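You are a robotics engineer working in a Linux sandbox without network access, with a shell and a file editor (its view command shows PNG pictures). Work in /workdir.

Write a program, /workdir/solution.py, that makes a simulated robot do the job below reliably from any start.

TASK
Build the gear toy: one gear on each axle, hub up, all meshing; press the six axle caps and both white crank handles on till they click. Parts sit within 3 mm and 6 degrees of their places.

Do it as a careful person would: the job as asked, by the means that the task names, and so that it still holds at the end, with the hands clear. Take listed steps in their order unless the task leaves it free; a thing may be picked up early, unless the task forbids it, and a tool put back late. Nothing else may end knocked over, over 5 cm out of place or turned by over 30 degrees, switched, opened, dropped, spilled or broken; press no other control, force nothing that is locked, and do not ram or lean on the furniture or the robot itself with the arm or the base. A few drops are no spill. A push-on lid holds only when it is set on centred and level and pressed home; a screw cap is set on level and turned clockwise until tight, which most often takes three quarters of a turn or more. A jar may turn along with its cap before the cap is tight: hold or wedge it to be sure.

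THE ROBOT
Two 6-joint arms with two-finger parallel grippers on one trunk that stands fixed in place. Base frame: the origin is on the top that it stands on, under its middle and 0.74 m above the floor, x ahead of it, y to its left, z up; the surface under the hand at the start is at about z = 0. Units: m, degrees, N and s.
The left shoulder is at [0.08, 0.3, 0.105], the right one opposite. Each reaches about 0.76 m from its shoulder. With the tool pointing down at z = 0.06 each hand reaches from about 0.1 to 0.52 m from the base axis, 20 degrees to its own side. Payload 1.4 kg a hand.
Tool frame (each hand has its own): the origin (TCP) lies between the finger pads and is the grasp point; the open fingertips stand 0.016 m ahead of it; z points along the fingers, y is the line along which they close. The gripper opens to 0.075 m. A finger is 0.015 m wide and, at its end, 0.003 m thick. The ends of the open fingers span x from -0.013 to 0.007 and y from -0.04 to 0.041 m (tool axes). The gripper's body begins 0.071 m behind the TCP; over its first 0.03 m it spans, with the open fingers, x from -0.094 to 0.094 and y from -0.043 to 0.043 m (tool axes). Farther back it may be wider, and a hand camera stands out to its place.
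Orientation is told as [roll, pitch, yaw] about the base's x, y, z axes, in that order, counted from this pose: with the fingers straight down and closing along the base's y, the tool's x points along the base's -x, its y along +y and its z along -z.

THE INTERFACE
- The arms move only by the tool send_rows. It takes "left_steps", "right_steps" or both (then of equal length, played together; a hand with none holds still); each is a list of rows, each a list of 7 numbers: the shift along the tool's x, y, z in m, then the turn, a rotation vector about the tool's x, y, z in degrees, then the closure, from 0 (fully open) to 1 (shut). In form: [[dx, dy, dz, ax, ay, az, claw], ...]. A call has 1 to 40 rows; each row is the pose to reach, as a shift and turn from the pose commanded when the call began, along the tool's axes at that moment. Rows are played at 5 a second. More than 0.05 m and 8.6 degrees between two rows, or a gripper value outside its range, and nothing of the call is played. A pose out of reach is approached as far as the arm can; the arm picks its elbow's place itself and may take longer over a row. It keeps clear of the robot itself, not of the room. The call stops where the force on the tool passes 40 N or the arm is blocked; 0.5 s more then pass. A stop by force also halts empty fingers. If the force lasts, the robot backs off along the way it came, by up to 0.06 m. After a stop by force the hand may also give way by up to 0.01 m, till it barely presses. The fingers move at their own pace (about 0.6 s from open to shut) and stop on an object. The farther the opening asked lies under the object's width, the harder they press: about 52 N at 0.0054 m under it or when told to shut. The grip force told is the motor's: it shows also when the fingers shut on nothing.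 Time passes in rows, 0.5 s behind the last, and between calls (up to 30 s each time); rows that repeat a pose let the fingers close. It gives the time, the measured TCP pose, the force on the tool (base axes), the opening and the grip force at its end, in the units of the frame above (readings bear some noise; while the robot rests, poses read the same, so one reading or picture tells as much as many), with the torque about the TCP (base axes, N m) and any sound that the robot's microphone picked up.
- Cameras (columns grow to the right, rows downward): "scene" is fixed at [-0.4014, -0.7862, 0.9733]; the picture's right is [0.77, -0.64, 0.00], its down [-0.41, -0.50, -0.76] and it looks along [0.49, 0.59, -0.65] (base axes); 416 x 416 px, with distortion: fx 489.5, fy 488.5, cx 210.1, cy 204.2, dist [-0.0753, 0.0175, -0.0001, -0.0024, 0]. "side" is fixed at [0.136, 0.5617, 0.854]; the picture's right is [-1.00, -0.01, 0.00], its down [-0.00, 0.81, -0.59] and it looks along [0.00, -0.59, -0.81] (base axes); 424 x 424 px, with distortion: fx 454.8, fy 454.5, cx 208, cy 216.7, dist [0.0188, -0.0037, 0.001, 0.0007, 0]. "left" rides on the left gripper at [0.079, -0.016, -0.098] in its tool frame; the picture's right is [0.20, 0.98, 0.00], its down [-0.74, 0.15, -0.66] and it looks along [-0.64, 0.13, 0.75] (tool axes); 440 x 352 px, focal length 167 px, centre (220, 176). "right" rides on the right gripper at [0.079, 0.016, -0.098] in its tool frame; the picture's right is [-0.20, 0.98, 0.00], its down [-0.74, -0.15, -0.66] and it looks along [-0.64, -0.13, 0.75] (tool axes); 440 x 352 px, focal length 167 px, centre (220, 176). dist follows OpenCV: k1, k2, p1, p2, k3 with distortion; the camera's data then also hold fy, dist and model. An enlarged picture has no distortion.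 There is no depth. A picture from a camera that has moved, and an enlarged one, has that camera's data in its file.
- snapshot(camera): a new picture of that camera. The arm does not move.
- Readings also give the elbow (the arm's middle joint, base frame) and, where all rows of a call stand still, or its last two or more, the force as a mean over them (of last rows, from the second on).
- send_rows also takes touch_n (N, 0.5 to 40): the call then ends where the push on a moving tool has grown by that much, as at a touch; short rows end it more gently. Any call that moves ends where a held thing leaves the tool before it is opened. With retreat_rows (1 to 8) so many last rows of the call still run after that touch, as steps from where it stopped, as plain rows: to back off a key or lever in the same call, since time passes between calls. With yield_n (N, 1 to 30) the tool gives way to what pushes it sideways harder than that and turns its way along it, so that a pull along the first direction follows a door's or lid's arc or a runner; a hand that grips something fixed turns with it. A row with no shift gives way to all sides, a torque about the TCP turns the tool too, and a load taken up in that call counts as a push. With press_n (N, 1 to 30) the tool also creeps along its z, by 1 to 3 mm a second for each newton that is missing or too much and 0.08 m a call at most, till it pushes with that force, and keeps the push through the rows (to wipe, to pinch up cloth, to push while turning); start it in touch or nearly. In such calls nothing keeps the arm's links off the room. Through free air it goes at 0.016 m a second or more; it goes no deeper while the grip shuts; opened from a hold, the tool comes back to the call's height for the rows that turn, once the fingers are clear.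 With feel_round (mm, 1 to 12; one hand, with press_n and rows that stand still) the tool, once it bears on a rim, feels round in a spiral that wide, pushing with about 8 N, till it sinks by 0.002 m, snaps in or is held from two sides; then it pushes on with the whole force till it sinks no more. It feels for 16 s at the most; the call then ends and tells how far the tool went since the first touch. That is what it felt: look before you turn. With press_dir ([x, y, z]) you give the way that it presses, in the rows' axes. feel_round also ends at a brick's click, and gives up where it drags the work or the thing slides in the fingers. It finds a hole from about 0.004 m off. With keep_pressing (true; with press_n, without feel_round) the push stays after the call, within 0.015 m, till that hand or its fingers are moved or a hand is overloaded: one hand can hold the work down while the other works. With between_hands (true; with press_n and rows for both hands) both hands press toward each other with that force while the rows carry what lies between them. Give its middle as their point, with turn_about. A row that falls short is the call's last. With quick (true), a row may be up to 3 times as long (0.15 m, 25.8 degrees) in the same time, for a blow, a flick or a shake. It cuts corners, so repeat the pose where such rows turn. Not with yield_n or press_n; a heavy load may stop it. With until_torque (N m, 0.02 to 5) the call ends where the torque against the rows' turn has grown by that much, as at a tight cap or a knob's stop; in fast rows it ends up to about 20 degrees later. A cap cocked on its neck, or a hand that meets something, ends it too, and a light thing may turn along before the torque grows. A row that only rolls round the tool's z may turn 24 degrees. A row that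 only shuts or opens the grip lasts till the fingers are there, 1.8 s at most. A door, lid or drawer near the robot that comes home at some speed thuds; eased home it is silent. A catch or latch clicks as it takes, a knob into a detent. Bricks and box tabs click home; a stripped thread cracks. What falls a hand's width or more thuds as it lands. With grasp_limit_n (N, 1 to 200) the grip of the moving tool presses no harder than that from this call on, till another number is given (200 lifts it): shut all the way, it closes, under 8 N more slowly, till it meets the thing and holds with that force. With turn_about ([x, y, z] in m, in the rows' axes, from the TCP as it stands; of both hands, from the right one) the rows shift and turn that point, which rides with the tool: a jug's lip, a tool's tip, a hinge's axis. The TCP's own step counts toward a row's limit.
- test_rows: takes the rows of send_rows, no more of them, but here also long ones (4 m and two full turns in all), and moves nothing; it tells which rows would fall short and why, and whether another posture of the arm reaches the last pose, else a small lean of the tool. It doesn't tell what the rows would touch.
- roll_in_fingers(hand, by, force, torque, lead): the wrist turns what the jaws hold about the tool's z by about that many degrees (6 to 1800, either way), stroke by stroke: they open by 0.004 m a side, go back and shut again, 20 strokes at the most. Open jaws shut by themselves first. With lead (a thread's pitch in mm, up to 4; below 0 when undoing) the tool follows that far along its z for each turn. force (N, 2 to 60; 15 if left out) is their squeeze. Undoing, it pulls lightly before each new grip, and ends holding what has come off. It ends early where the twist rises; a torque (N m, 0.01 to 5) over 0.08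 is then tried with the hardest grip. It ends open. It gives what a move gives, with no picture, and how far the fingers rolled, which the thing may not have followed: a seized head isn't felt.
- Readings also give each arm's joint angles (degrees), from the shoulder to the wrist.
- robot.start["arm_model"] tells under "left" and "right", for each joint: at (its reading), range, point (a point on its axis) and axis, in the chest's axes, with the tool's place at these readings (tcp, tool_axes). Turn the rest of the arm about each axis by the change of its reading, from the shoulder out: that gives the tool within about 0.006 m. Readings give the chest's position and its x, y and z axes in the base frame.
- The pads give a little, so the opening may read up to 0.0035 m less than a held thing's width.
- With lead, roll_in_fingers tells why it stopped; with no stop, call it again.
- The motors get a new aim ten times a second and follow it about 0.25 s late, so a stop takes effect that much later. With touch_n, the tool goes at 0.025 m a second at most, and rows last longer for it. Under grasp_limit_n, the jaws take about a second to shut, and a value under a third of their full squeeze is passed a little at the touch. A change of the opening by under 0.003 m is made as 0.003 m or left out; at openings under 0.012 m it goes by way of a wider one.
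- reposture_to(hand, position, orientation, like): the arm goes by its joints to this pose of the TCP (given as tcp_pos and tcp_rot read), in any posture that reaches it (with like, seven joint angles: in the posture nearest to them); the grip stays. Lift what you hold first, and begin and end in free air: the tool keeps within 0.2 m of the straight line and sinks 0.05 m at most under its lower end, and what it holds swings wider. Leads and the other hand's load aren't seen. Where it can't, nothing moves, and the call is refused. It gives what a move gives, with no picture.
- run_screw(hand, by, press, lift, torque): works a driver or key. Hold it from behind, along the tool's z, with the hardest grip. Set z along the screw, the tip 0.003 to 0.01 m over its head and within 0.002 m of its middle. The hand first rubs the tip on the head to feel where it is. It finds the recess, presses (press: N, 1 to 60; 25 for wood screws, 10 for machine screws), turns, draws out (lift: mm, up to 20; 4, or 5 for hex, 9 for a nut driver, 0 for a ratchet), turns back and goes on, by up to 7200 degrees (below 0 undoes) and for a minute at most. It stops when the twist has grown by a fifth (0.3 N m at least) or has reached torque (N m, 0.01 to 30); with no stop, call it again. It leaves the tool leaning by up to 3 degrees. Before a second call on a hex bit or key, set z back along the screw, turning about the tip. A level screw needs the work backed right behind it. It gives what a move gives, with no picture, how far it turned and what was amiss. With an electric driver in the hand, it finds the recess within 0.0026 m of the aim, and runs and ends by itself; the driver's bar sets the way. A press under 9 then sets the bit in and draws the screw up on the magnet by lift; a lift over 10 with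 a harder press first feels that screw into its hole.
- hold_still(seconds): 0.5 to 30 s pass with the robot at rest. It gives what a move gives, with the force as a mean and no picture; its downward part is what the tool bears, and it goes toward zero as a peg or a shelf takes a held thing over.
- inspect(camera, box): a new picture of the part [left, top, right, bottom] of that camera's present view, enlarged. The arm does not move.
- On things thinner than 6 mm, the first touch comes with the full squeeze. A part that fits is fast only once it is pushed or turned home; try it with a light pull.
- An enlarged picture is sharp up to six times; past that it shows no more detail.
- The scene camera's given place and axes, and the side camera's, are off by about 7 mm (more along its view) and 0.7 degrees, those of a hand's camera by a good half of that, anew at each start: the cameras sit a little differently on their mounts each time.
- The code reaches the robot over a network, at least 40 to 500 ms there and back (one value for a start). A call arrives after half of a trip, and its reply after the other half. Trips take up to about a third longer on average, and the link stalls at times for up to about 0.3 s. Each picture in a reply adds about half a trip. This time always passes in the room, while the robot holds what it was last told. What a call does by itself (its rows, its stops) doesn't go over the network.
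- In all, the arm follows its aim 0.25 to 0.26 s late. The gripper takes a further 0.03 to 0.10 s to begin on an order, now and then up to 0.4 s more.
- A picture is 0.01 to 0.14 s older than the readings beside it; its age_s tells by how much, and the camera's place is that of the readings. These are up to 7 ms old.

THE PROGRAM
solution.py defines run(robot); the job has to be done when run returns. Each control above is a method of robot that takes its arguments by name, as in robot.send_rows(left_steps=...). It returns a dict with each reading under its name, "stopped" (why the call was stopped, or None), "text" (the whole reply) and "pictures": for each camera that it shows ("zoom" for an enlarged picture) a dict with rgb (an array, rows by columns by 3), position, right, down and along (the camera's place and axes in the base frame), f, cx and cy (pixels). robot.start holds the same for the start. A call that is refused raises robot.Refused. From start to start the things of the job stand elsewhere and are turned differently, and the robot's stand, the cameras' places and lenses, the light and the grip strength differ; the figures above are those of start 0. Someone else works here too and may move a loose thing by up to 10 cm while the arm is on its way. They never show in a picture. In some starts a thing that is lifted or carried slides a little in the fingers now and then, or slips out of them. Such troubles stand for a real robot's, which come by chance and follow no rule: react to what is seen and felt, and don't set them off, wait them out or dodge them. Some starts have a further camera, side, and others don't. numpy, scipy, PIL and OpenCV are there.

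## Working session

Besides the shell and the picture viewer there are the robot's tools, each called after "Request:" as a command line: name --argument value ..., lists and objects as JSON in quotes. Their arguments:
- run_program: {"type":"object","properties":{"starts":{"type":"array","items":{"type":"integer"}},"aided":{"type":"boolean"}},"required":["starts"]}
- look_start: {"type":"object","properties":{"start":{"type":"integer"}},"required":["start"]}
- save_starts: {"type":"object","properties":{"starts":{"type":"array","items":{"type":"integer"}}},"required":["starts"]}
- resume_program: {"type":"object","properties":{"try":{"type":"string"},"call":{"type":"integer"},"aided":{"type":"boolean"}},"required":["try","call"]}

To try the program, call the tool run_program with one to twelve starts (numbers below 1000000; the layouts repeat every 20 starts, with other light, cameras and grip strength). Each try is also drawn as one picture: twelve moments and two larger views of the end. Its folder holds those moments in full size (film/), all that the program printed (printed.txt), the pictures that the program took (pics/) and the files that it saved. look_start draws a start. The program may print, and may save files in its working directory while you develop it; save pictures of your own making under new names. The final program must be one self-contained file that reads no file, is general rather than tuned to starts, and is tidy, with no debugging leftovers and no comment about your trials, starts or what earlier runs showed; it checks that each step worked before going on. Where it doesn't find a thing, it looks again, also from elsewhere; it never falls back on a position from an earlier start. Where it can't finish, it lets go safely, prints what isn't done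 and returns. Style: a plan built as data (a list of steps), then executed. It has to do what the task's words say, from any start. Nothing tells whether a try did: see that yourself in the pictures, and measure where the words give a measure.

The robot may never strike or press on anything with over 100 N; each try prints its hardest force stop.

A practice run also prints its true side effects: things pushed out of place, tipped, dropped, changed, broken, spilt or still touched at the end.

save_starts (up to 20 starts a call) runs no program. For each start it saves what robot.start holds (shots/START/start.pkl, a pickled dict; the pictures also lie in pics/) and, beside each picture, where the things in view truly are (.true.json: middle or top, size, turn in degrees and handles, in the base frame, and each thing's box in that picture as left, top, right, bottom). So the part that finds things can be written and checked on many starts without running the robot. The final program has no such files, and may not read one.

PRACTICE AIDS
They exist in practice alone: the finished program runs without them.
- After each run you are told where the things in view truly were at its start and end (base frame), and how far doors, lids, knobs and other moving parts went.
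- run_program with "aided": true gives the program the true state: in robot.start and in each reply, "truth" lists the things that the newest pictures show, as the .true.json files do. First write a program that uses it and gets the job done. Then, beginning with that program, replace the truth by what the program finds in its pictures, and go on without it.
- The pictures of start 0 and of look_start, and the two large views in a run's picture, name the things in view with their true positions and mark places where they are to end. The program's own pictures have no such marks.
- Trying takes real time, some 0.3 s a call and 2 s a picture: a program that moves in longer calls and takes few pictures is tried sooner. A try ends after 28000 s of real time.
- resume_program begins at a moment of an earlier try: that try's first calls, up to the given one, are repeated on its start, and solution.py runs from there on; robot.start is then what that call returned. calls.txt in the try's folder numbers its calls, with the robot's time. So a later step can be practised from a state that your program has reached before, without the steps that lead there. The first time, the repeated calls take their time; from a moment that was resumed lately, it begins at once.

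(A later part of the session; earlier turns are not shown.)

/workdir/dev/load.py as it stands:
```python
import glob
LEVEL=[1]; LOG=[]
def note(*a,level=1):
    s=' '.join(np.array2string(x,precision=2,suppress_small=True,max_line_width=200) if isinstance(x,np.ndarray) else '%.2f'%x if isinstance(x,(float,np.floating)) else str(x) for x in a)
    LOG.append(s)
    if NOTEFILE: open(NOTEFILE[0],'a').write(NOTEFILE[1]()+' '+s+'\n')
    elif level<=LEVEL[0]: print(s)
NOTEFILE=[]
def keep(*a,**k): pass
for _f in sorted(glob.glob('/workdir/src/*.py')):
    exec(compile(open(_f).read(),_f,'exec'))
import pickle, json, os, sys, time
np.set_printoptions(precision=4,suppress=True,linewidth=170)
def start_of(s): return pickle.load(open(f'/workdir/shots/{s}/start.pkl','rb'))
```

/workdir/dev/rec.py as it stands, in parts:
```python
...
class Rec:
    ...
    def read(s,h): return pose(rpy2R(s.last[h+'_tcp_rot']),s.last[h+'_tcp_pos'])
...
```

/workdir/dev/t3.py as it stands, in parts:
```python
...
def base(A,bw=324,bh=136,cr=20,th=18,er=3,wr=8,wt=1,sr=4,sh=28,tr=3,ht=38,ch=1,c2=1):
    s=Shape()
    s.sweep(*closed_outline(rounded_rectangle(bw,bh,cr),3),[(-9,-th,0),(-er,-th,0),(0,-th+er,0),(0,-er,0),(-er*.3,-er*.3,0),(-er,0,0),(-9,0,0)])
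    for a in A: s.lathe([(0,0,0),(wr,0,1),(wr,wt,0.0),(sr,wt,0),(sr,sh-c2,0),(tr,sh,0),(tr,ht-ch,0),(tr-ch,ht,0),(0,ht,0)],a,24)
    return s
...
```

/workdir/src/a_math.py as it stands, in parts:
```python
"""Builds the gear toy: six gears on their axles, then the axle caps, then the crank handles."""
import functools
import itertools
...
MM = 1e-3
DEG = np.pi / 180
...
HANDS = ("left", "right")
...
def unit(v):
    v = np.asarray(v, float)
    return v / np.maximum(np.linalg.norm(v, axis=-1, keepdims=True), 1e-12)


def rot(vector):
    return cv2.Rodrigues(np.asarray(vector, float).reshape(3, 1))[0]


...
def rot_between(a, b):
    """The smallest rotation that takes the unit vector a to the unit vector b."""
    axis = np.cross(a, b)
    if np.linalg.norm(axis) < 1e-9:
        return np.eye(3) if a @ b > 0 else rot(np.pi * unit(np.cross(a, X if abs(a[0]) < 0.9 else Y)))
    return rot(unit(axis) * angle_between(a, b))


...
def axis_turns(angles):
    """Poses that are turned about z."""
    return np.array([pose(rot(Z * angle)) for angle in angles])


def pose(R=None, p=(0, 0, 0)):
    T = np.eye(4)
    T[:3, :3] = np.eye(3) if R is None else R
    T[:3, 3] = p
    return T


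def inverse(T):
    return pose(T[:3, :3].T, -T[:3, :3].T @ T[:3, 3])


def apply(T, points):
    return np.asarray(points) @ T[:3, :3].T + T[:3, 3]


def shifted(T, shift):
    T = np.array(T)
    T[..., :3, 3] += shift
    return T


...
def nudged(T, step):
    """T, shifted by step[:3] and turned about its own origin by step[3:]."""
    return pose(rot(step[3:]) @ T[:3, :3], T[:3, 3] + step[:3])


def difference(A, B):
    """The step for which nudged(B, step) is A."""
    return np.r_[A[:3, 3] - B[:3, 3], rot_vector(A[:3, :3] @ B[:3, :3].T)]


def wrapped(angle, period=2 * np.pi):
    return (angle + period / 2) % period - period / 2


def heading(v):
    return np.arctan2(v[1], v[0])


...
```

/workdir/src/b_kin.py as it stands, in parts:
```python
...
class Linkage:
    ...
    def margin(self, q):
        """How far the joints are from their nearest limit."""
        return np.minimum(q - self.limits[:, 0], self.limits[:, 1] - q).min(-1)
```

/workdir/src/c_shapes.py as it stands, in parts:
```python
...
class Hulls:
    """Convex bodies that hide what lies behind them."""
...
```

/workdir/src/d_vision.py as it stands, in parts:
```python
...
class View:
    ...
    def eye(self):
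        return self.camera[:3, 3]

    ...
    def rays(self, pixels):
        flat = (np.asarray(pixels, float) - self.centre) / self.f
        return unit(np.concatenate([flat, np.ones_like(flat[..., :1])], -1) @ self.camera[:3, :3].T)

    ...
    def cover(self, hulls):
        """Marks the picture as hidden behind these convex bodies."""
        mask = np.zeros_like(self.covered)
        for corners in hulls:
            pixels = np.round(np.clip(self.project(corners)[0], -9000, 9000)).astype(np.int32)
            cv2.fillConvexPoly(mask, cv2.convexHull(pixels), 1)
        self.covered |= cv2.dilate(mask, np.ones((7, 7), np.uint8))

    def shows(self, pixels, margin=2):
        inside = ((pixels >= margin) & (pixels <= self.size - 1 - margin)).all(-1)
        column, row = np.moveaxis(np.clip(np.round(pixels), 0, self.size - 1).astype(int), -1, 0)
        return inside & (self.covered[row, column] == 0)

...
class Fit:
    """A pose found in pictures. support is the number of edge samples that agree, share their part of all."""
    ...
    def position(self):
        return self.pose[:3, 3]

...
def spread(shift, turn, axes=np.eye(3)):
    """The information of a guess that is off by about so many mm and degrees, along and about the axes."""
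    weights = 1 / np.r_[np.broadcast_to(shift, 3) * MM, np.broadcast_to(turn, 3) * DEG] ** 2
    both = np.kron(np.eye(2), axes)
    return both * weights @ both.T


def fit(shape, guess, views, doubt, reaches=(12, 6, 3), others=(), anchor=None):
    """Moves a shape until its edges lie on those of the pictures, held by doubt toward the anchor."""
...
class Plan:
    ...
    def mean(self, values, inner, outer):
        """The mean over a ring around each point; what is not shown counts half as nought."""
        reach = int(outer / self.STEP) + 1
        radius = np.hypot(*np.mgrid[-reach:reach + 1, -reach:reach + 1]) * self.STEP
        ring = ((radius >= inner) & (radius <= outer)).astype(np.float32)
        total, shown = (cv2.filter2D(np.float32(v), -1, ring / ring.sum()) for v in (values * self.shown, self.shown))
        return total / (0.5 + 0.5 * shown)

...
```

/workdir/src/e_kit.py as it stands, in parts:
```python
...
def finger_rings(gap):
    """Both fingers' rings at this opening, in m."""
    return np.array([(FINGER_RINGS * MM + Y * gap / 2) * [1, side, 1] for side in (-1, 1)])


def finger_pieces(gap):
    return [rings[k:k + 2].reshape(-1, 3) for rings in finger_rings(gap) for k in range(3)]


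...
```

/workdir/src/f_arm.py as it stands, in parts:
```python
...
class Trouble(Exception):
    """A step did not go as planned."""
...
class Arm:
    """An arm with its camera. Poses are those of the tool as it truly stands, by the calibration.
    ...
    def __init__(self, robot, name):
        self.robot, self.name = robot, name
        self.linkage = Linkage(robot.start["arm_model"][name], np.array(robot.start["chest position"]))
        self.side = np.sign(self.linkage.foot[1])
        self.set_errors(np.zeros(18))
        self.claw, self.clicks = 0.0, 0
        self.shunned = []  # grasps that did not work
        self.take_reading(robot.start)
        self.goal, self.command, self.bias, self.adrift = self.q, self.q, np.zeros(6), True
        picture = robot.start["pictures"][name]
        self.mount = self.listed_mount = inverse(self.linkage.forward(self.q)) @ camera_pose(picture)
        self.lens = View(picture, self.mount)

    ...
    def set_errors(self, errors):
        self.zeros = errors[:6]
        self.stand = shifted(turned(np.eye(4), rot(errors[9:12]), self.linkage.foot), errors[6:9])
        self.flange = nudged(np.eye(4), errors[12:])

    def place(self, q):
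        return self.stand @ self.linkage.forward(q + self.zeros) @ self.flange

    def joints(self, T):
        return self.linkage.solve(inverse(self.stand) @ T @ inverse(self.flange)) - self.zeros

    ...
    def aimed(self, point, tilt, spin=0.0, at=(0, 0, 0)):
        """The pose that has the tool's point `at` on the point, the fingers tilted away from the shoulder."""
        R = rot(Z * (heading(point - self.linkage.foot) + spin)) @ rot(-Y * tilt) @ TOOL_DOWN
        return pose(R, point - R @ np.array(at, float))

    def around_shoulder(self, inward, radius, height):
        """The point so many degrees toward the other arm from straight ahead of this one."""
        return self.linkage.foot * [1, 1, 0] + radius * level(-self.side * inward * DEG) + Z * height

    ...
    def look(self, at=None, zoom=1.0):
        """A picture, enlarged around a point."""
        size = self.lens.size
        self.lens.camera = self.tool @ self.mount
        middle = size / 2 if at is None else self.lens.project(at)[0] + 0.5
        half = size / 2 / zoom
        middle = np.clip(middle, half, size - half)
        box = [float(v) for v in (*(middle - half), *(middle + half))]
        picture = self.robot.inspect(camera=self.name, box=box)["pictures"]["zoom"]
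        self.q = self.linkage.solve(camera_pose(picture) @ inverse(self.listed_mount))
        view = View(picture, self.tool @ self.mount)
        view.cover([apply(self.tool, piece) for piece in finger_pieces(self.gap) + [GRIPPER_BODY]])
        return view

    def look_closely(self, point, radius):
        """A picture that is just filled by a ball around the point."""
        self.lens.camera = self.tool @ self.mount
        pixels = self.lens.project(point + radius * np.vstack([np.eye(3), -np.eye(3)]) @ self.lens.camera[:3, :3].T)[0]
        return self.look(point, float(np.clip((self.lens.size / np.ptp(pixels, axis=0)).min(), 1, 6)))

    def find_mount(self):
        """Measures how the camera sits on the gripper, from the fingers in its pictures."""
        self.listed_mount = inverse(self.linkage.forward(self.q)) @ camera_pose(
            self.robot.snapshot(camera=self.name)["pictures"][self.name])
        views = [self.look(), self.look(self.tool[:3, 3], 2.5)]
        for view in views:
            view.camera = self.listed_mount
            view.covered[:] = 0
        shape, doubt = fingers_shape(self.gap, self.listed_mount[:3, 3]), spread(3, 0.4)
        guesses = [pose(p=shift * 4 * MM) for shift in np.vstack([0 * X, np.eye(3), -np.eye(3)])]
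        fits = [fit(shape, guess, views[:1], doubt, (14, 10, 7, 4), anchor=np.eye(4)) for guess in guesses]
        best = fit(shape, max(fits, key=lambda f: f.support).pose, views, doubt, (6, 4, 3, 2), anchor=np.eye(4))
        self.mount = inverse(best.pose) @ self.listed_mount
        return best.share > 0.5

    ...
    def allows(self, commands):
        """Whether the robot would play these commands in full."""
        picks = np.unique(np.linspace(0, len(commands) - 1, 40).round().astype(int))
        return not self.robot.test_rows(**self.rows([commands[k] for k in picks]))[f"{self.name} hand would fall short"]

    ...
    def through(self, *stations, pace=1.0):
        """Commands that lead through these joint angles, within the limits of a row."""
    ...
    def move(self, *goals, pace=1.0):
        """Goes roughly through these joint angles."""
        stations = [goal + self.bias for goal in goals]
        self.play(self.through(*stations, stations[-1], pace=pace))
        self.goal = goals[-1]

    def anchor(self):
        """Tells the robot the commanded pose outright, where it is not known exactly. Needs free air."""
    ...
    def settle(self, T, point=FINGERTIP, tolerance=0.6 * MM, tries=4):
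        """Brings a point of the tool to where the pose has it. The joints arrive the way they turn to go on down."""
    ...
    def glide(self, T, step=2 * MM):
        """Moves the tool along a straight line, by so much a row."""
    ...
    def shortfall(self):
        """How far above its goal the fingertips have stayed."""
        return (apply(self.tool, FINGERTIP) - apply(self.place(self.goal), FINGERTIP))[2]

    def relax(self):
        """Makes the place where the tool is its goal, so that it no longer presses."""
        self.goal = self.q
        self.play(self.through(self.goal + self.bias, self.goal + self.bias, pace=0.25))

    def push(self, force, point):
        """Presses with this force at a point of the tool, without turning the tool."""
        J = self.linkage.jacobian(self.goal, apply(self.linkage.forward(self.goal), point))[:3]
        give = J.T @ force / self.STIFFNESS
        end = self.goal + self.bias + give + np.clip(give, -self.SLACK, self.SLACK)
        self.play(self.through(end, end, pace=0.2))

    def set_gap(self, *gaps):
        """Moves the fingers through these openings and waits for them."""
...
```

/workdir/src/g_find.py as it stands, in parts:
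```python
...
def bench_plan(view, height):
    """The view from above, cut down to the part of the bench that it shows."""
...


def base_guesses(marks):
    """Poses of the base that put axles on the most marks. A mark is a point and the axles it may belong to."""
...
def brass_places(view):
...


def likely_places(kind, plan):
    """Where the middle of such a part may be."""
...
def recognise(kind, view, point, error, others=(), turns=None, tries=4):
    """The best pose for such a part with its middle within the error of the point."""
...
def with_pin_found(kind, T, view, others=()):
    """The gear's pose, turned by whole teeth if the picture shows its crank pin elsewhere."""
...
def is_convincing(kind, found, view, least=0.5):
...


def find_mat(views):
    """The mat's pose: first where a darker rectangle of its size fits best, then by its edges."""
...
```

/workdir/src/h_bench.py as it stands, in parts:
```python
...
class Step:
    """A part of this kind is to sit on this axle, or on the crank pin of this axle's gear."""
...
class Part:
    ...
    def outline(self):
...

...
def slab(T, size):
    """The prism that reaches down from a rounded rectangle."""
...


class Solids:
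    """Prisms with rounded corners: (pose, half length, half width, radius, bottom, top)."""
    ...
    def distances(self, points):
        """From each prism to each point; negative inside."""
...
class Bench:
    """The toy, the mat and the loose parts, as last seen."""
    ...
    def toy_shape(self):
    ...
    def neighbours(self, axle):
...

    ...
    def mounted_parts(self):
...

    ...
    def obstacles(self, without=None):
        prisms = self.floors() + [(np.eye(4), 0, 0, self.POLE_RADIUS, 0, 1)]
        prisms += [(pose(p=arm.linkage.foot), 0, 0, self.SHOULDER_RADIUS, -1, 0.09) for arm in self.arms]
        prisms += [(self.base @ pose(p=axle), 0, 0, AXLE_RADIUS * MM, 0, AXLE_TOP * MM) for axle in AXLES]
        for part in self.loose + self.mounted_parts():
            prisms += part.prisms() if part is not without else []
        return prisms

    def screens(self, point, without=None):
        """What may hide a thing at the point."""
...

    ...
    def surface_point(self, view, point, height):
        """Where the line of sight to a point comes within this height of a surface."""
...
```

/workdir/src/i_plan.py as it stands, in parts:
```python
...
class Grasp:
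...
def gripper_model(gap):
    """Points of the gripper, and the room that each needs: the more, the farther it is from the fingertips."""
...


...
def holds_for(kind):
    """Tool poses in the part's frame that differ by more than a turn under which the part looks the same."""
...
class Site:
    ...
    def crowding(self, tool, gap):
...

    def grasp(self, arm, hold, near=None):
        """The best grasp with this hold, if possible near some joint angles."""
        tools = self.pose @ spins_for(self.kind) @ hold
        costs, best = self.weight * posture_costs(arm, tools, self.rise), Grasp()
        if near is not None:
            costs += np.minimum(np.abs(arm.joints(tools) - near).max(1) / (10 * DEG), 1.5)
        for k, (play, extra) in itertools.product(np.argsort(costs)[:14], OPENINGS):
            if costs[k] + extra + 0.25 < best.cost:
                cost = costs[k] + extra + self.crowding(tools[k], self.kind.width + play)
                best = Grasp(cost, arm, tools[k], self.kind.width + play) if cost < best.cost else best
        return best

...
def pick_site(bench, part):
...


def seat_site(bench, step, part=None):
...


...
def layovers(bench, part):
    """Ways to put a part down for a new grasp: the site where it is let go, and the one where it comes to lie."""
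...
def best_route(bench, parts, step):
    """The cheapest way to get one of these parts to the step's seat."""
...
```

```bash
cd /workdir; python - <<'E'
s=open('src/f_arm.py').read()
s=s.replace("        self.shunned = []  # grasps that did not work\n","        self.load = None  # the part in the fingers, with its pose in the tool's frame\n        self.shunned = []  # grasps that did not work\n")
s=s.replace('''        view.cover([apply(self.tool, piece) for piece in finger_pieces(self.gap) + [GRIPPER_BODY]])
''','''        carried = np.split(self.load.outline, len(self.load.kind.bodies)) if self.load else []
        view.cover([apply(self.tool, piece) for piece in finger_pieces(self.gap) + [GRIPPER_BODY] + carried])
''')
s=s.replace('''        views = [self.look(), self.look(self.tool[:3, 3], 2.5)]
        for view in views:
            view.camera = self.listed_mount
            view.covered[:] = 0
''','''        views = [self.look().uncovered(), self.look(self.tool[:3, 3], 2.5).uncovered()]
        for view in views:
            view.camera = self.listed_mount
''')
open('src/f_arm.py','w').write(s)
s=open('src/d_vision.py').read()
s=s.replace('''    def shows(self, pixels''','''    def uncovered(self):
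        view = copy.copy(self)
        view.covered = np.zeros_like(self.covered)
        return view

    def shows(self, pixels''')
open('src/d_vision.py','w').write(s)
s=open('src/a_math.py').read()
s=s.replace("import functools","import copy\nimport functools")
open('src/a_math.py','w').write(s)
s=open('src/i_plan.py').read()
s=s.replace('''    def grasp(self, arm, hold, near=None):
        """The best grasp with this hold, if possible near some joint angles."""''','''    def grasp(self, arm, hold, near=None, spare=0.0):
        """The best grasp with this hold, if possible near some joint angles. It may end so much too high."""''')
s=s.replace("self.crowding(tools[k], self.kind.width + play)","self.crowding(shifted(tools[k], Z * spare), self.kind.width + play)")
open('src/i_plan.py','w').write(s)
E
cat > src/j_scout.py <<'E'


# ---------------------------------------------------------------- getting about and looking

LIFT = -np.eye(6)[1]  # the turn of the shoulder that raises the hand
# Where the hand goes to search the bench: degrees toward the other arm, reach, height and tilt.
LOOKOUTS = [(-12, 0.40, 0.19, 16), (35, 0.40, 0.17, 16), (62, 0.30, 0.14, 5), (72, 0.21, 0.13, 0),
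            (25, 0.22, 0.135, 0), (-20, 0.24, 0.15, 3)]
REST = (-15, 0.25, 0.16, 12)


def in_sight(distance):
    """The point of the tool's frame that lies so far in front of the camera, clear of the fingers."""
    return np.array([0.079 - 0.25 * distance, 0, 0.96 * distance - 0.098])


class Scout:
    """Moves the arms over the bench and keeps the picture of it up to date."""

    def __init__(self, bench):
        self.bench, self.arms = bench, bench.arms
        self.busy = None  # the arm that is not at rest

    # -- getting about

    @staticmethod
    def posture(arm, inward, reach, height, tilt):
        return arm.joints(arm.aimed(arm.around_shoulder(inward, reach, height), tilt * DEG))

    def park(self):
        if self.busy:
            self.travel(self.busy, self.posture(self.busy, *REST))
            self.busy = None

    def travel(self, arm, goal):
        """Goes to these joint angles, clear of everything but no higher than needed."""
        if self.busy is not arm:
            self.park()
        self.busy = arm
        points = gripper_model(round(arm.gap, 3))[0]
        points = np.vstack([points, arm.load.outline]) if arm.load else points
        solids = Solids(self.bench.obstacles() + [slab(pose(p=Z * 0.025), (4000, 4000, 0))])

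        def clear(stations):
            return all(solids.distances(apply(arm.place(q), points)).min() > 12 * MM
                       for a, b in zip(stations, stations[1:])
                       for q in np.linspace(a, b, 2 + int(np.abs((b - a) * [3, 3, 2, 1.5, 1.5, 0.7]).max() / 0.15)))

        for lift, via in itertools.product(np.arange(0, 45, 3) * DEG, range(3)):
            start, end = arm.goal + LIFT * lift, goal + LIFT * lift
            stations = [start, [start, np.r_[end[0], start[1:]], np.r_[start[0], end[1:]]][via], end]
            if clear(stations) and arm.allows(arm.through(*stations, goal)):
                if arm.adrift:
                    arm.move(start)
                    arm.anchor()
                arm.move(*stations, goal, pace=0.6 if arm.load else 0.9)
                return
        raise Trouble(f"the {arm.name} arm finds no free way")

    # -- calibration

    def viewpoints(self, arm, point, count):
        """Postures that look at a point and differ as much as they can, in a handy order."""
        choices = []
        for distance, tilt, spin, aside in itertools.product((0.2, 0.25), (0, 12, 25, 38), range(-70, 71, 35), (-0.05, 0.05)):
            T = arm.aimed(point + Y * aside, tilt * DEG, spin * DEG, in_sight(distance))
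            if T[2, 3] > 0.105 and arm.linkage.margin(arm.joints(T)) > 4 * DEG:
                choices.append(arm.joints(T))
        chosen = [min(choices, key=lambda q: np.abs(q - arm.q).max())]
        while len(chosen) < min(count, len(choices)):
            chosen.append(max(choices, key=lambda q: np.linalg.norm((q - chosen) * [3, 2, 2, 1, 1.5, 0.6], axis=1).min()))
        tour = [chosen.pop(0)]
        while chosen:
            tour.append(chosen.pop(np.abs(chosen - tour[-1]).max(1).argmin()))
        return tour

    def sightings_of_base(self, arm):
        """From several postures: the joint angles, and the tool's pose on the base as the camera sees it."""
        sightings = []
        self.locate_base(arm)
        for q in self.viewpoints(arm, self.bench.base[:3, 3], 7):
            arm.move(q)
            view = arm.look()
            found = self.find_base(view)
            if found.share > 0.45:
                views = [view, arm.look(found.position, 2)]
                self.bench.base = fit(self.bench.toy_shape(), found.pose, views, spread(20, 6), (4, 3, 2)).pose
                sightings.append((arm, arm.q, inverse(self.bench.base) @ arm.tool))
            note("  sighting", arm.name, found.share, found.position / MM, heading(found.pose[:3, 0]) / DEG, level=2)  #dev
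        return sightings

    def explain(self, sightings):
        """Sets the arms' errors and the base's pose that best explain the sightings. Tells how far off each remains."""
        flat = pose(rot(Z * heading(self.bench.base[:3, 0])), [*self.bench.base[:2, 3], BOARD_LEVEL])
        noise = np.array([0.6 * MM, 0.6 * MM, 0.35 * MM, 0.1 * DEG, 0.1 * DEG, 0.17 * DEG])

        def misses(x):
            for arm, errors in zip(self.arms, x[6:].reshape(2, -1)):
                arm.set_errors(errors * Arm.ERROR_SPREAD)
            self.bench.base = nudged(flat, x[:6] * [0.1, 0.1, 1.5 * MM, 0.4 * DEG, 0.4 * DEG, 1])
            return np.r_[x, np.ravel([difference(arm.place(q), self.bench.base @ T) / noise for arm, q, T in sightings])]

        unknowns = 6 + 2 * len(Arm.ERROR_SPREAD)
        solution = least_squares(misses, np.zeros(unknowns), loss="soft_l1", f_scale=2.5).x
        return np.sqrt((misses(solution)[unknowns:].reshape(-1, 6) ** 2).mean(1))

    def calibrate(self):
        """Measures where the cameras and hands truly are, with the toy's base as the target."""
        for arm in self.arms:
            arm.anchor()
            for tilt in (12, 25, 0):
                arm.move(self.posture(arm, *REST[:3], tilt))
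                if arm.find_mount():
                    break
        for _ in range(3):
            sightings = []
            for arm in self.arms:
                arm.set_errors(np.zeros(len(Arm.ERROR_SPREAD)))
                sightings += self.sightings_of_base(arm)
                self.park()
            misses = self.explain(sightings)
            note("calibration", misses, self.bench.base[:3, 3] / MM, self.bench.base[:3, 2] / DEG)  #dev
            good = [sighting for sighting, miss in zip(sightings, misses) if miss < 3]
            if min(sum(sighting[0] is arm for sighting in good) for arm in self.arms) >= 5 and len(good) > len(sightings) - 3:
                self.explain(good)
                return
        raise Trouble("the hands' cameras do not agree on where the toy's base is")

    # -- the toy

    def find_base(self, view):
        """The base's pose in a wide view, from its axles and the gears on them."""
        bench, shape = self.bench, self.bench.toy_shape()
        gears = [step for step in bench.mounted if step.kind.teeth]
        marks = [(point, range(len(gears), len(AXLES))) for point in brass_places(view) if len(gears) < len(AXLES) - 1]
        if gears:
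            plan = bench_plan(view, BOARD_LEVEL + DISC_TOP * MM)
            marks += [(point, [step.axle]) for step in gears for point in likely_places(step.kind, plan)]

        def best(guesses):
            fits = [fit(shape, guess, [view], spread(20, 6), (24, 16, 10, 6, 4, 3)) for guess in guesses]
            return max(fits, key=lambda found: found.support, default=Fit(np.eye(4)))

        found = best(base_guesses(marks) + ([] if bench.base is None else [bench.base]))
        return found if gears else best(found.pose @ axis_turns([0, np.pi]))

    def locate_base(self, arm):
        """Finds the base wherever it stands."""
        for x, y, distance in ((0.38, 0, 0.27), (0.36, 0.1, 0.27), (0.36, -0.08, 0.24), (0.45, 0, 0.25), (0.3, 0, 0.25)):
            self.travel(arm, arm.joints(arm.aimed(np.array([x, y * arm.side, BOARD_LEVEL]), 24 * DEG, 0, in_sight(distance))))
            view = arm.look()
            found = self.find_base(view)
            note("locate base", found.share, found.support, found.position / MM, heading(found.pose[:3, 0]) / DEG)  #dev
            if found.share > 0.45 and found.support > 60:
                views = [view, arm.look(found.position, 2)]
                self.bench.base = fit(self.bench.toy_shape(), found.pose, views, spread(20, 6), (4, 3, 2)).pose
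                return
        raise Trouble("the toy's base is not to be seen")

    def check_base(self, arm, point):
        """Refines the base's pose from close by, most of all around a point. Gives the closest view."""
        bench, shape = self.bench, self.bench.toy_shape()
        wide, close = arm.look((point + bench.base[:3, 3]) / 2, 1.6), arm.look_closely(point, 0.035)
        doubt = spread((4, 4, 2), (0.5, 0.5, 1))
        found = fit(shape, bench.base, [wide], doubt, (14, 9, 6, 4))
        note("  base", found.share, found.support, difference(found.pose, bench.base) / [MM, MM, MM, DEG, DEG, DEG], level=2)  #dev
        if found.share < 0.4:
            keep("base_lost", [wide], shape, found.pose)  #dev
            return None
        found = fit(shape, found.pose, [wide, close], doubt, (5, 3, 2), anchor=bench.base)
        keep("base", [wide, close], shape, found.pose)  #dev
        bench.base = found.pose
        return close

    def check_gear(self, arm, step):
        """Refines the turn of a gear on its axle."""
        bench, kind = self.bench, step.kind
        T = bench.base @ bench.mounted[step]
        view = arm.look_closely(kind.middle(T), 0.55 * kind.size)
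        others = [(other.kind.shape, bench.base @ place) for other, place in bench.mounted.items() if other != step]
        doubt = spread((0.4, 0.4, 0.4), (0.5, 0.5, 10))
        guesses = T @ axis_turns(np.arange(-2, 3) * 2 * np.pi / 5 / kind.teeth)
        found = max((fit(kind.shape, guess, [view], doubt, (9, 6, 4, 3), others) for guess in guesses), key=merit)
        note("  gear", kind.name, found.share, difference(found.pose, T) / [MM, MM, MM, DEG, DEG, DEG], level=2)  #dev
        keep("gear", [view], kind.shape, found.pose)  #dev
        if found.share > 0.4:
            T = with_pin_found(kind, found.pose, view, others) if kind.crank else found.pose
            yaw = heading((inverse(bench.base) @ T)[:3, 0])
            bench.mounted[step] = pose(rot(Z * yaw), bench.mounted[step][:3, 3])
        return found

    # -- loose parts

    def examine(self, arm, kind, point, error, without=None):
        """The pose of such a part near the point, from a close look; None if there is none."""
        others = self.bench.screens(point, without)
        view = arm.look_closely(point, 0.55 * kind.size + error)
        found = recognise(kind, view, point, error, others)
        if found.share < 0.3:
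            keep("none", [view], kind.shape, found.pose)  #dev
            return None
        middle = kind.middle(found.pose)
        if np.linalg.norm(middle - point) > 4 * MM or found.share < 0.55:
            view = arm.look_closely(middle, 0.6 * kind.size + 4 * MM)
            found = max(fit(kind.shape, found.pose, [view], spread(6, 15), (8, 5, 3), others),
                        recognise(kind, view, middle, 6 * MM, others), key=merit)
        keep("examine", [view], kind.shape, found.pose)  #dev
        note("  examine", kind.name, found.share, kind.middle(found.pose) / MM, found.axis, level=2)  #dev
        return found.pose if is_convincing(kind, found, view) else None

    def missing(self, kind):
        count = 1 if kind.teeth else len(AXLES) if kind is CAP else sum(gear.crank for gear in GEARS)
        return count - sum(part.kind is kind for part in self.bench.loose + self.bench.mounted_parts())

    def is_known(self, kind, point):
        return any(np.linalg.norm(part.middle - point) < (0.8 if part.kind is kind else 0.6) * max(part.kind.radius, 0.016)
                   for part in self.bench.loose + self.bench.mounted_parts())

    def look_around(self, arm, kinds):
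        """Adds the missing parts that the arm sees from where it is. Gives its views."""
        wide = arm.look()
        views = [arm.look(wide.eye + wide.rays(wide.size * [share, 0.25]), 2) for share in (0.25, 0.5, 0.75)]
        for view in views:
            plans = {height: bench_plan(view, MAT_TOP + height) for height in (3 * MM, 11 * MM)}
            for kind in kinds:
                for point in likely_places(kind, plans[11 * MM if kind.teeth else 3 * MM]) if self.missing(kind) else ():
                    point = self.bench.surface_point(view, point, (12 if kind.teeth else 7) * MM)
                    if not self.missing(kind) or self.is_known(kind, point):
                        continue
                    found = recognise(kind, view, point, (10 if kind is CAP else 20) * MM, tries=2)
                    if not self.is_known(kind, kind.middle(found.pose)) and is_convincing(kind, found, view, 0.3):
                        T = self.examine(arm, kind, kind.middle(found.pose), 8 * MM)
                        if T is not None and not self.is_known(kind, kind.middle(T)):
                            self.bench.loose.append(Part(kind, T))
                            note("found", kind.name, kind.middle(T) / MM, T[:3, 2])  #dev
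        return views

    def survey(self):
        """Finds the mat and all the parts."""
        views = []
        for arm, lookout in itertools.product(self.arms[::-1], LOOKOUTS):
            self.travel(arm, self.posture(arm, *lookout))
            views += self.look_around(arm, GEARS + [HANDLE, CAP])
        mat = find_mat(views)
        note("mat", mat.share, mat.position / MM, heading(mat.pose[:3, 0]) / DEG)  #dev
        self.bench.mat = pose(rot(Z * heading(mat.pose[:3, 0])), [*mat.position[:2], MAT_TOP])

    def parts_of(self, kind):
        """The loose parts of a kind; if none is known, it searches till it finds one."""
        def known():
            return [part for part in self.bench.loose if part.kind is kind]

        if not known() and self.busy:
            self.travel(self.busy, self.busy.goal + LIFT * 8 * DEG)
            self.look_around(self.busy, [kind])
        for arm, lookout in itertools.product(sorted(self.arms, key=lambda arm: arm is not self.busy), LOOKOUTS):
            if not known():
                self.travel(arm, self.posture(arm, *lookout))
                self.look_around(arm, [kind])
        if not known():
            raise Trouble(f"no {kind.name} is to be seen")
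        return known()

    def check_load(self, arm, doubt):
        """Measures how the part sits in the fingers."""
        kind, tool = arm.load.kind, arm.tool
        if not -4 * MM < arm.gap - kind.width < 2.5 * MM:
            raise Trouble(f"the {kind.name} is not in the fingers")
        T = tool @ arm.load.pose
        view = arm.look_closely(kind.middle(T), 0.55 * kind.size + 2 * MM).uncovered()
        fingers = [(Hulls(finger_pieces(arm.gap)), tool)]
        found = fit(kind.shape, T, [view], spread(*doubt, tool[:3, :3]), (14, 9, 6, 4, 3), fingers)
        if found.share < 0.5:
            turns = [rot(tool[:3, 1] * angle) @ T[:3, :3] for angle in np.arange(-40, 41, 5) * DEG]
            found = max(found, recognise(kind, view, kind.middle(T), 8 * MM, fingers, turns), key=merit)
        keep("load", [view], kind.shape, found.pose)  #dev
        note("  load", found.share, found.support, arm.gap / MM, difference(inverse(tool) @ found.pose, arm.load.pose) / [MM, MM, MM, DEG, DEG, DEG], level=2)  #dev
        if found.share < 0.35:
            raise Trouble(f"the {kind.name} does not show in the fingers")
        arm.load.pose = inverse(tool) @ found.pose
E
cat > src/k_build.py <<'E'


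# ---------------------------------------------------------------- handling the parts

HOVER = 4 * MM
PRESSES = (5, 10, 15, 20, 25, 29, 33)  # N


def gripped(kind, T):
    """A part's pose in the tool's frame once the fingers have centred it."""
    axis = unit(T[:3, 2] * [1, 0, 1])
    R = rot_between(T[:3, 2], axis) @ T[:3, :3] if kind.teeth else np.c_[np.cross(Y, axis), Y, axis]
    return pose(R, T[:3, 3] * [1, 0, 1])


def lowest_fingertip(tool, gap):
    return apply(tool, finger_rings(gap)[:, 0].reshape(-1, 3))[:, 2].min()


class Builder:
    """Carries out steps."""

    def __init__(self, scout):
        self.scout, self.bench = scout, scout.bench

    def carry_out(self, step):
        for _ in range(8):
            try:
                route = best_route(self.bench, self.scout.parts_of(step.kind), step)
                note("STEP", step, route.arm.name, "cost", route.cost, "from", route.part.middle / MM, route.part.pose[:3, 2], "hold", route.hold[:3, 2], "via", route.layover and route.layover.pose[:3, 2:].T.ravel() * [1, 1, 1, 1e3, 1e3, 1e3])  #dev
                self.take(route.arm, route.part, route.hold)
                if route.layover:
                    self.put_down(route.arm, [route.layover])
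                else:
                    self.mount(route.arm, step)
                    return True
            except Trouble as trouble:
                print(f"{step}: {trouble}")
                note("TROUBLE", trouble)  #dev
                self.recover()
        return False

    def recover(self):
        """Frees the hand that was at work."""
        arm = self.scout.busy
        if not arm:
            return
        if arm.load and arm.gap < 4 * MM:
            arm.load = None
        arm.goal = arm.q
        arm.move(arm.goal + LIFT * 6 * DEG, pace=0.3)
        arm.anchor()
        if arm.load:
            part = Part(arm.load.kind, arm.tool @ arm.load.pose)
            self.put_down(arm, [stop[0] for stop in layovers(self.bench, part)])

    # -- taking and leaving

    def take(self, arm, part, hold):
        kind, scout = part.kind, self.scout

        def aim(near=None):
            site = pick_site(self.bench, part)
            grasp = site.grasp(arm, hold, near)
            if not np.isfinite(grasp.cost):
                raise Trouble(f"the {kind.name} lies otherwise than it seemed")
            tool = shifted(grasp.tool, part.pose[:3, 3] - site.pose[:3, 3])
            up = unit(Z - tool[:3, 1] * tool[2, 1])
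            rise = part.outline[:, 2].max() - lowest_fingertip(tool, grasp.gap) + HOVER
            return tool, shifted(tool, up * rise / up[2]), grasp.gap

        tool, hover, gap = aim()
        arm.shunned.append(tool)
        arm.set_gap(gap)
        scout.travel(arm, arm.joints(hover) + LIFT * 4 * DEG)
        for attempt in range(4):
            T = scout.examine(arm, kind, part.middle, (12 if attempt == 0 else 4) * MM, part)
            if T is None:
                self.bench.loose.remove(part)
                arm.shunned.pop()
                raise Trouble(f"the {kind.name} is no longer where it was")
            part.pose = T
            tool, hover, gap = aim(arm.goal)
            miss = apply(inverse(hover) @ arm.tool, FINGERTIP) - FINGERTIP
            turn = np.linalg.norm(difference(hover, arm.tool)[3:])
            note(" take", miss / MM, turn / DEG, gap / MM, "sag", (pick_site(self.bench, part).pose[2, 3] - part.pose[2, 3]) / MM, level=2)  #dev
            if abs(gap - arm.gap) > 2.5 * MM:
                arm.set_gap(gap)
            if attempt and abs(miss[1]) < 1 * MM and np.linalg.norm(miss) < 3.5 * MM and turn < 3 * DEG:
                break
            if np.linalg.norm(miss) > 45 * MM or turn > 20 * DEG:
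                scout.travel(arm, arm.joints(hover) + LIFT * 4 * DEG)
            arm.settle(hover, tolerance=0.9 * MM, tries=3)
        arm.glide(tool)
        note(" down", arm.shortfall() / MM, (apply(arm.tool, FINGERTIP) - apply(tool, FINGERTIP)) / MM)  #dev
        if arm.shortfall() > 4 * MM:
            arm.glide(hover)
            raise Trouble(f"the fingers do not get down around the {kind.name}")
        arm.set_gap(*np.linspace(arm.gap, kind.width - 8 * MM, 5)[1:], 0)
        note(" grip", arm.gap / MM, arm.reply[f"{arm.name}_grasp_force"])  #dev
        if not -4 * MM < arm.gap - kind.width < 2.5 * MM:
            arm.set_gap(gap)
            arm.glide(hover)
            raise Trouble(f"the fingers did not close on the {kind.name}")
        self.bench.loose.remove(part)
        arm.load = Part(kind, gripped(kind, inverse(arm.tool) @ part.pose))
        arm.glide(shifted(tool, Z * 15 * MM), 3 * MM)
        scout.check_load(arm, ((1.5, 0.5, 1.5), (1, 4, 1)))
        arm.shunned.pop()

    def let_go(self, arm, gap):
        """Opens the fingers and draws them up off the part, which is given back as it then lies."""
        part = Part(arm.load.kind, arm.tool @ arm.load.pose)
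        arm.relax()
        arm.set_gap(*np.linspace(arm.gap, gap, 4)[1:])
        arm.load = None
        rise = part.outline[:, 2].max() - lowest_fingertip(arm.tool, gap) + 10 * MM
        arm.glide(shifted(arm.place(arm.goal), Z * rise), 3 * MM)
        return part

    def put_down(self, arm, sites):
        hold = inverse(arm.load.pose)
        grasp = min((site.grasp(arm, hold, spare=3 * MM) for site in sites), key=lambda g: g.cost, default=Grasp())
        if not np.isfinite(grasp.cost):
            raise Trouble(f"there is no place to put the {arm.load.kind.name} down")
        self.scout.travel(arm, arm.joints(shifted(grasp.tool, Z * 20 * MM)))
        arm.settle(shifted(grasp.tool, Z * 8 * MM), tolerance=1.5 * MM, tries=2)
        arm.glide(shifted(grasp.tool, -Z * 3 * MM), 1.5 * MM)
        note(" put", arm.shortfall() / MM)  #dev
        part = self.let_go(arm, grasp.gap)
        arm.move(arm.goal + LIFT * 3 * DEG)
        T = self.scout.examine(arm, part.kind, part.middle, 15 * MM)
        if T is not None:
            self.bench.loose.append(Part(part.kind, T))

    # -- mounting

    def go_over_seat(self, arm, step):
        grasp = seat_site(self.bench, step).grasp(arm, inverse(arm.load.pose), spare=1.5 * MM)
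        if not np.isfinite(grasp.cost):
            raise Trouble("the seat is out of reach with this hold")
        self.scout.travel(arm, arm.joints(shifted(grasp.tool, Z * (step.kind.travel + HOVER))) + LIFT * 2 * DEG)
        return grasp.gap

    def seated_tool(self, arm, step):
        """The tool pose, nearest to the present one, that has the held part on its seat."""
        seat, held = self.bench.seat(step), arm.tool @ arm.load.pose
        R = rot_between(held[:3, 2], seat[:3, 2]) @ held[:3, :3]
        if step.kind.teeth and self.bench.neighbours(step.axle):
            R = rot(seat[:3, 2] * wrapped(heading(seat[:3, 0]) - heading(R[:, 0]), 2 * np.pi / step.kind.teeth)) @ R
        return pose(R, seat[:3, 3]) @ inverse(arm.load.pose)

    def line_up(self, arm, step):
        """Brings the held part's hole right above its axle or pin."""
        kind, scout = step.kind, self.scout
        for attempt in range(5):
            scout.check_load(arm, ((1, 0.5, 1), (1, 2, 1)))
            if scout.check_base(arm, apply(self.bench.seat(step), Z * 0.7 * kind.travel)) is None:
                scout.locate_base(arm)
                self.go_over_seat(arm, step)
                continue
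            for gear in self.bench.neighbours(step.axle) if kind.teeth else [Step(TRAIN[step.axle], step.axle)] * (kind is HANDLE):
                scout.check_gear(arm, gear)
            hover = shifted(self.seated_tool(arm, step), self.bench.base[:3, 2] * (kind.travel + HOVER))
            mouth = arm.load.pose[:3, 3]
            miss, turn = apply(arm.tool, mouth) - apply(hover, mouth), difference(arm.tool, hover)[3:]
            note(" line up", miss / MM, turn / DEG)  #dev
            if attempt and np.linalg.norm(miss * [1, 1, 0.3]) < (0.6 + 0.15 * attempt) * MM and np.linalg.norm(turn) < 1.5 * DEG:
                return
            arm.settle(hover, mouth, 0.5 * MM)
        raise Trouble("the part does not come to rest above its seat")

    def mount(self, arm, step):
        kind = step.kind
        gap = self.go_over_seat(arm, step)
        for _ in range(3):
            self.line_up(arm, step)
            hover, seated = arm.place(arm.goal), self.seated_tool(arm, step)
            seated = shifted(hover, -Z * (hover[2, 3] - seated[2, 3]))
            if (self.slide_on if kind.teeth else self.press_on)(arm, seated):
                break
            arm.relax()
            arm.glide(shifted(hover, Z * 3 * MM))
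        else:
            raise Trouble(f"the {kind.name} does not go on")
        seat = inverse(self.bench.base) @ self.bench.seat(step)
        part = self.let_go(arm, gap)
        self.bench.mounted[step] = pose(rot(Z * heading((inverse(self.bench.base) @ part.pose)[:3, 0])), seat[:3, 3])
        if kind.teeth:
            self.scout.check_gear(arm, step)

    def slide_on(self, arm, seated):
        """Lowers a gear over its axle. Tells whether it went all the way."""
        for height, step in ((arm.load.kind.travel - 7 * MM, 1.2 * MM), (6 * MM, 2 * MM), (-1.5 * MM, 2 * MM)):
            arm.glide(shifted(seated, Z * height), step)
            note(" slide", height / MM, arm.shortfall() / MM, (apply(arm.tool, FINGERTIP) - apply(arm.place(arm.goal), FINGERTIP)) / MM, np.array(arm.reply[f"{arm.name}_wrist_force"]))  #dev
            if arm.shortfall() > 4 * MM:
                return False
        return True

    def press_on(self, arm, seated):
        """Sets a cap or a handle on its tip and presses ever harder. Tells whether it clicked."""
        mouth, clicks = arm.load.pose[:3, 3], arm.clicks
        arm.glide(shifted(seated, Z * (arm.load.kind.travel - 5 * MM)), 1.0 * MM)
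        for force in PRESSES:
            note(" press", force, (apply(arm.tool, mouth) - apply(seated, mouth)) / MM, difference(arm.tool, seated)[3:] / DEG, np.array(arm.reply[f"{arm.name}_wrist_force"]), arm.clicks - clicks, [l for l in arm.reply["text"].split("\n") if "sound" in l or "click" in l])  #dev
            if arm.clicks > clicks:
                return True
            arm.push(-Z * force, mouth)
        return arm.clicks > clicks


# ---------------------------------------------------------------- the plan

PLAN = ([Step(gear, axle) for axle, gear in enumerate(TRAIN)]
        + [Step(CAP, axle) for axle in range(len(AXLES))]
        + [Step(HANDLE, axle) for axle, gear in enumerate(TRAIN) if gear.crank])
E
python - <<'E'
s=open('/workdir/src/h_bench.py').read()
s=s.replace('''        prisms += [(self.base @ pose(p=axle), 0, 0, AXLE_RADIUS * MM, 0, AXLE_TOP * MM) for axle in AXLES]
''','''        if self.base is not None:
            prisms += [(self.base @ pose(p=axle), 0, 0, AXLE_RADIUS * MM, 0, AXLE_TOP * MM) for axle in AXLES]
''')
open('/workdir/src/h_bench.py','w').write(s)
E
cat > dev/harness.py <<'E'
"""dev harness: notes, checkpoints, kept fits"""
import load
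from load import *
import traceback
class Spy:
    def __init__(s,robot): s.r=robot; s.start=robot.start; s.Refused=robot.Refused; s.truth=robot.start.get('truth'); s.n=0; s.t=robot.start['time']
    def __getattr__(s,n):
        def f(**k):
            s.n+=1; r=getattr(s.r,n)(**k)
            if r.get('truth'): s.truth=r['truth']
            s.t=r.get('time',s.t)
            return r
        return f
KINDS=GEARS+[CAP,HANDLE]
class P(pickle.Pickler):
    def persistent_id(s,o):
        if isinstance(o,Spy): return 'robot'
        if isinstance(o,Kind): return str(KINDS.index(o))
class U(pickle.Unpickler):
    def persistent_load(s,k): return s.robot if k=='robot' else KINDS[int(k)]
def restore(path,robot=None):
    u=U(open(path,'rb')); u.robot=robot; return u.load()
def setup(robot):
    spy=Spy(robot); load.NOTEFILE[:]=['notes.txt',lambda:'%4d %5.0f'%(spy.n,spy.t)]
    os.makedirs('kept',exist_ok=True); os.makedirs('ck',exist_ok=True); cnt=[0]
    def keep(tag,views,shape,T):
        cnt[0]+=1; k=[i for i,x in enumerate(KINDS) if x.shape is shape]
        d=dict(views=[dict(png=cv2.imencode('.png',v.rgb,[cv2.IMWRITE_PNG_COMPRESSION,1])[1],f=v.f,cx=v.centre[0]+.5,cy=v.centre[1]+.5,camera=v.camera,covered=cv2.imencode('.png',v.covered)[1]) for v in views],kind=k[0] if k else None,shape=None if k else shape,T=T,truth=spy.truth,
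               arms=[(a.tool,a.gap,a.load and a.load.pose) for a in spy.arms])
        pickle.dump(d,open('kept/%04d_%s.pkl'%(spy.n,tag),'wb'))
    load.keep=keep
    return spy
def main(robot,plan=PLAN,resume=None,stop_on_trouble=False):
    spy=setup(robot); t0=time.process_time()
    def checkpoint(name): P(open('ck/%04d_%s.pkl'%(spy.n,name),'wb')).dump(scout)
    if resume:
        scout=restore(resume,spy); spy.n=int(os.path.basename(resume)[:4]); spy.arms=scout.arms
    else:
        scout=Scout(Bench([Arm(spy,h) for h in HANDS])); spy.arms=scout.arms
        scout.calibrate(); checkpoint('calibrated'); scout.survey()
    b=Builder(scout); res=[]
    for i,step in enumerate(plan):
        if step in scout.bench.mounted: continue
        checkpoint('step%d'%PLAN.index(step))
        ok=b.carry_out(step); res.append(int(ok))
        if not ok and step.kind.teeth: break
    checkpoint('end'); scout.park(); print('result',res,'cpu %.0f'%(time.process_time()-t0))
E
cat > solution.py <<'E'
import sys; sys.path.insert(0,'/workdir/dev')
from harness import *
def run(robot): main(robot,PLAN[:2])
E
cd dev; python -c "
from harness import *
print(len(PLAN), [len(holds_for(k)) for k in KINDS])"
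```

```text
14 [22, 22, 22, 33, 33, 44, 48, 48]
```

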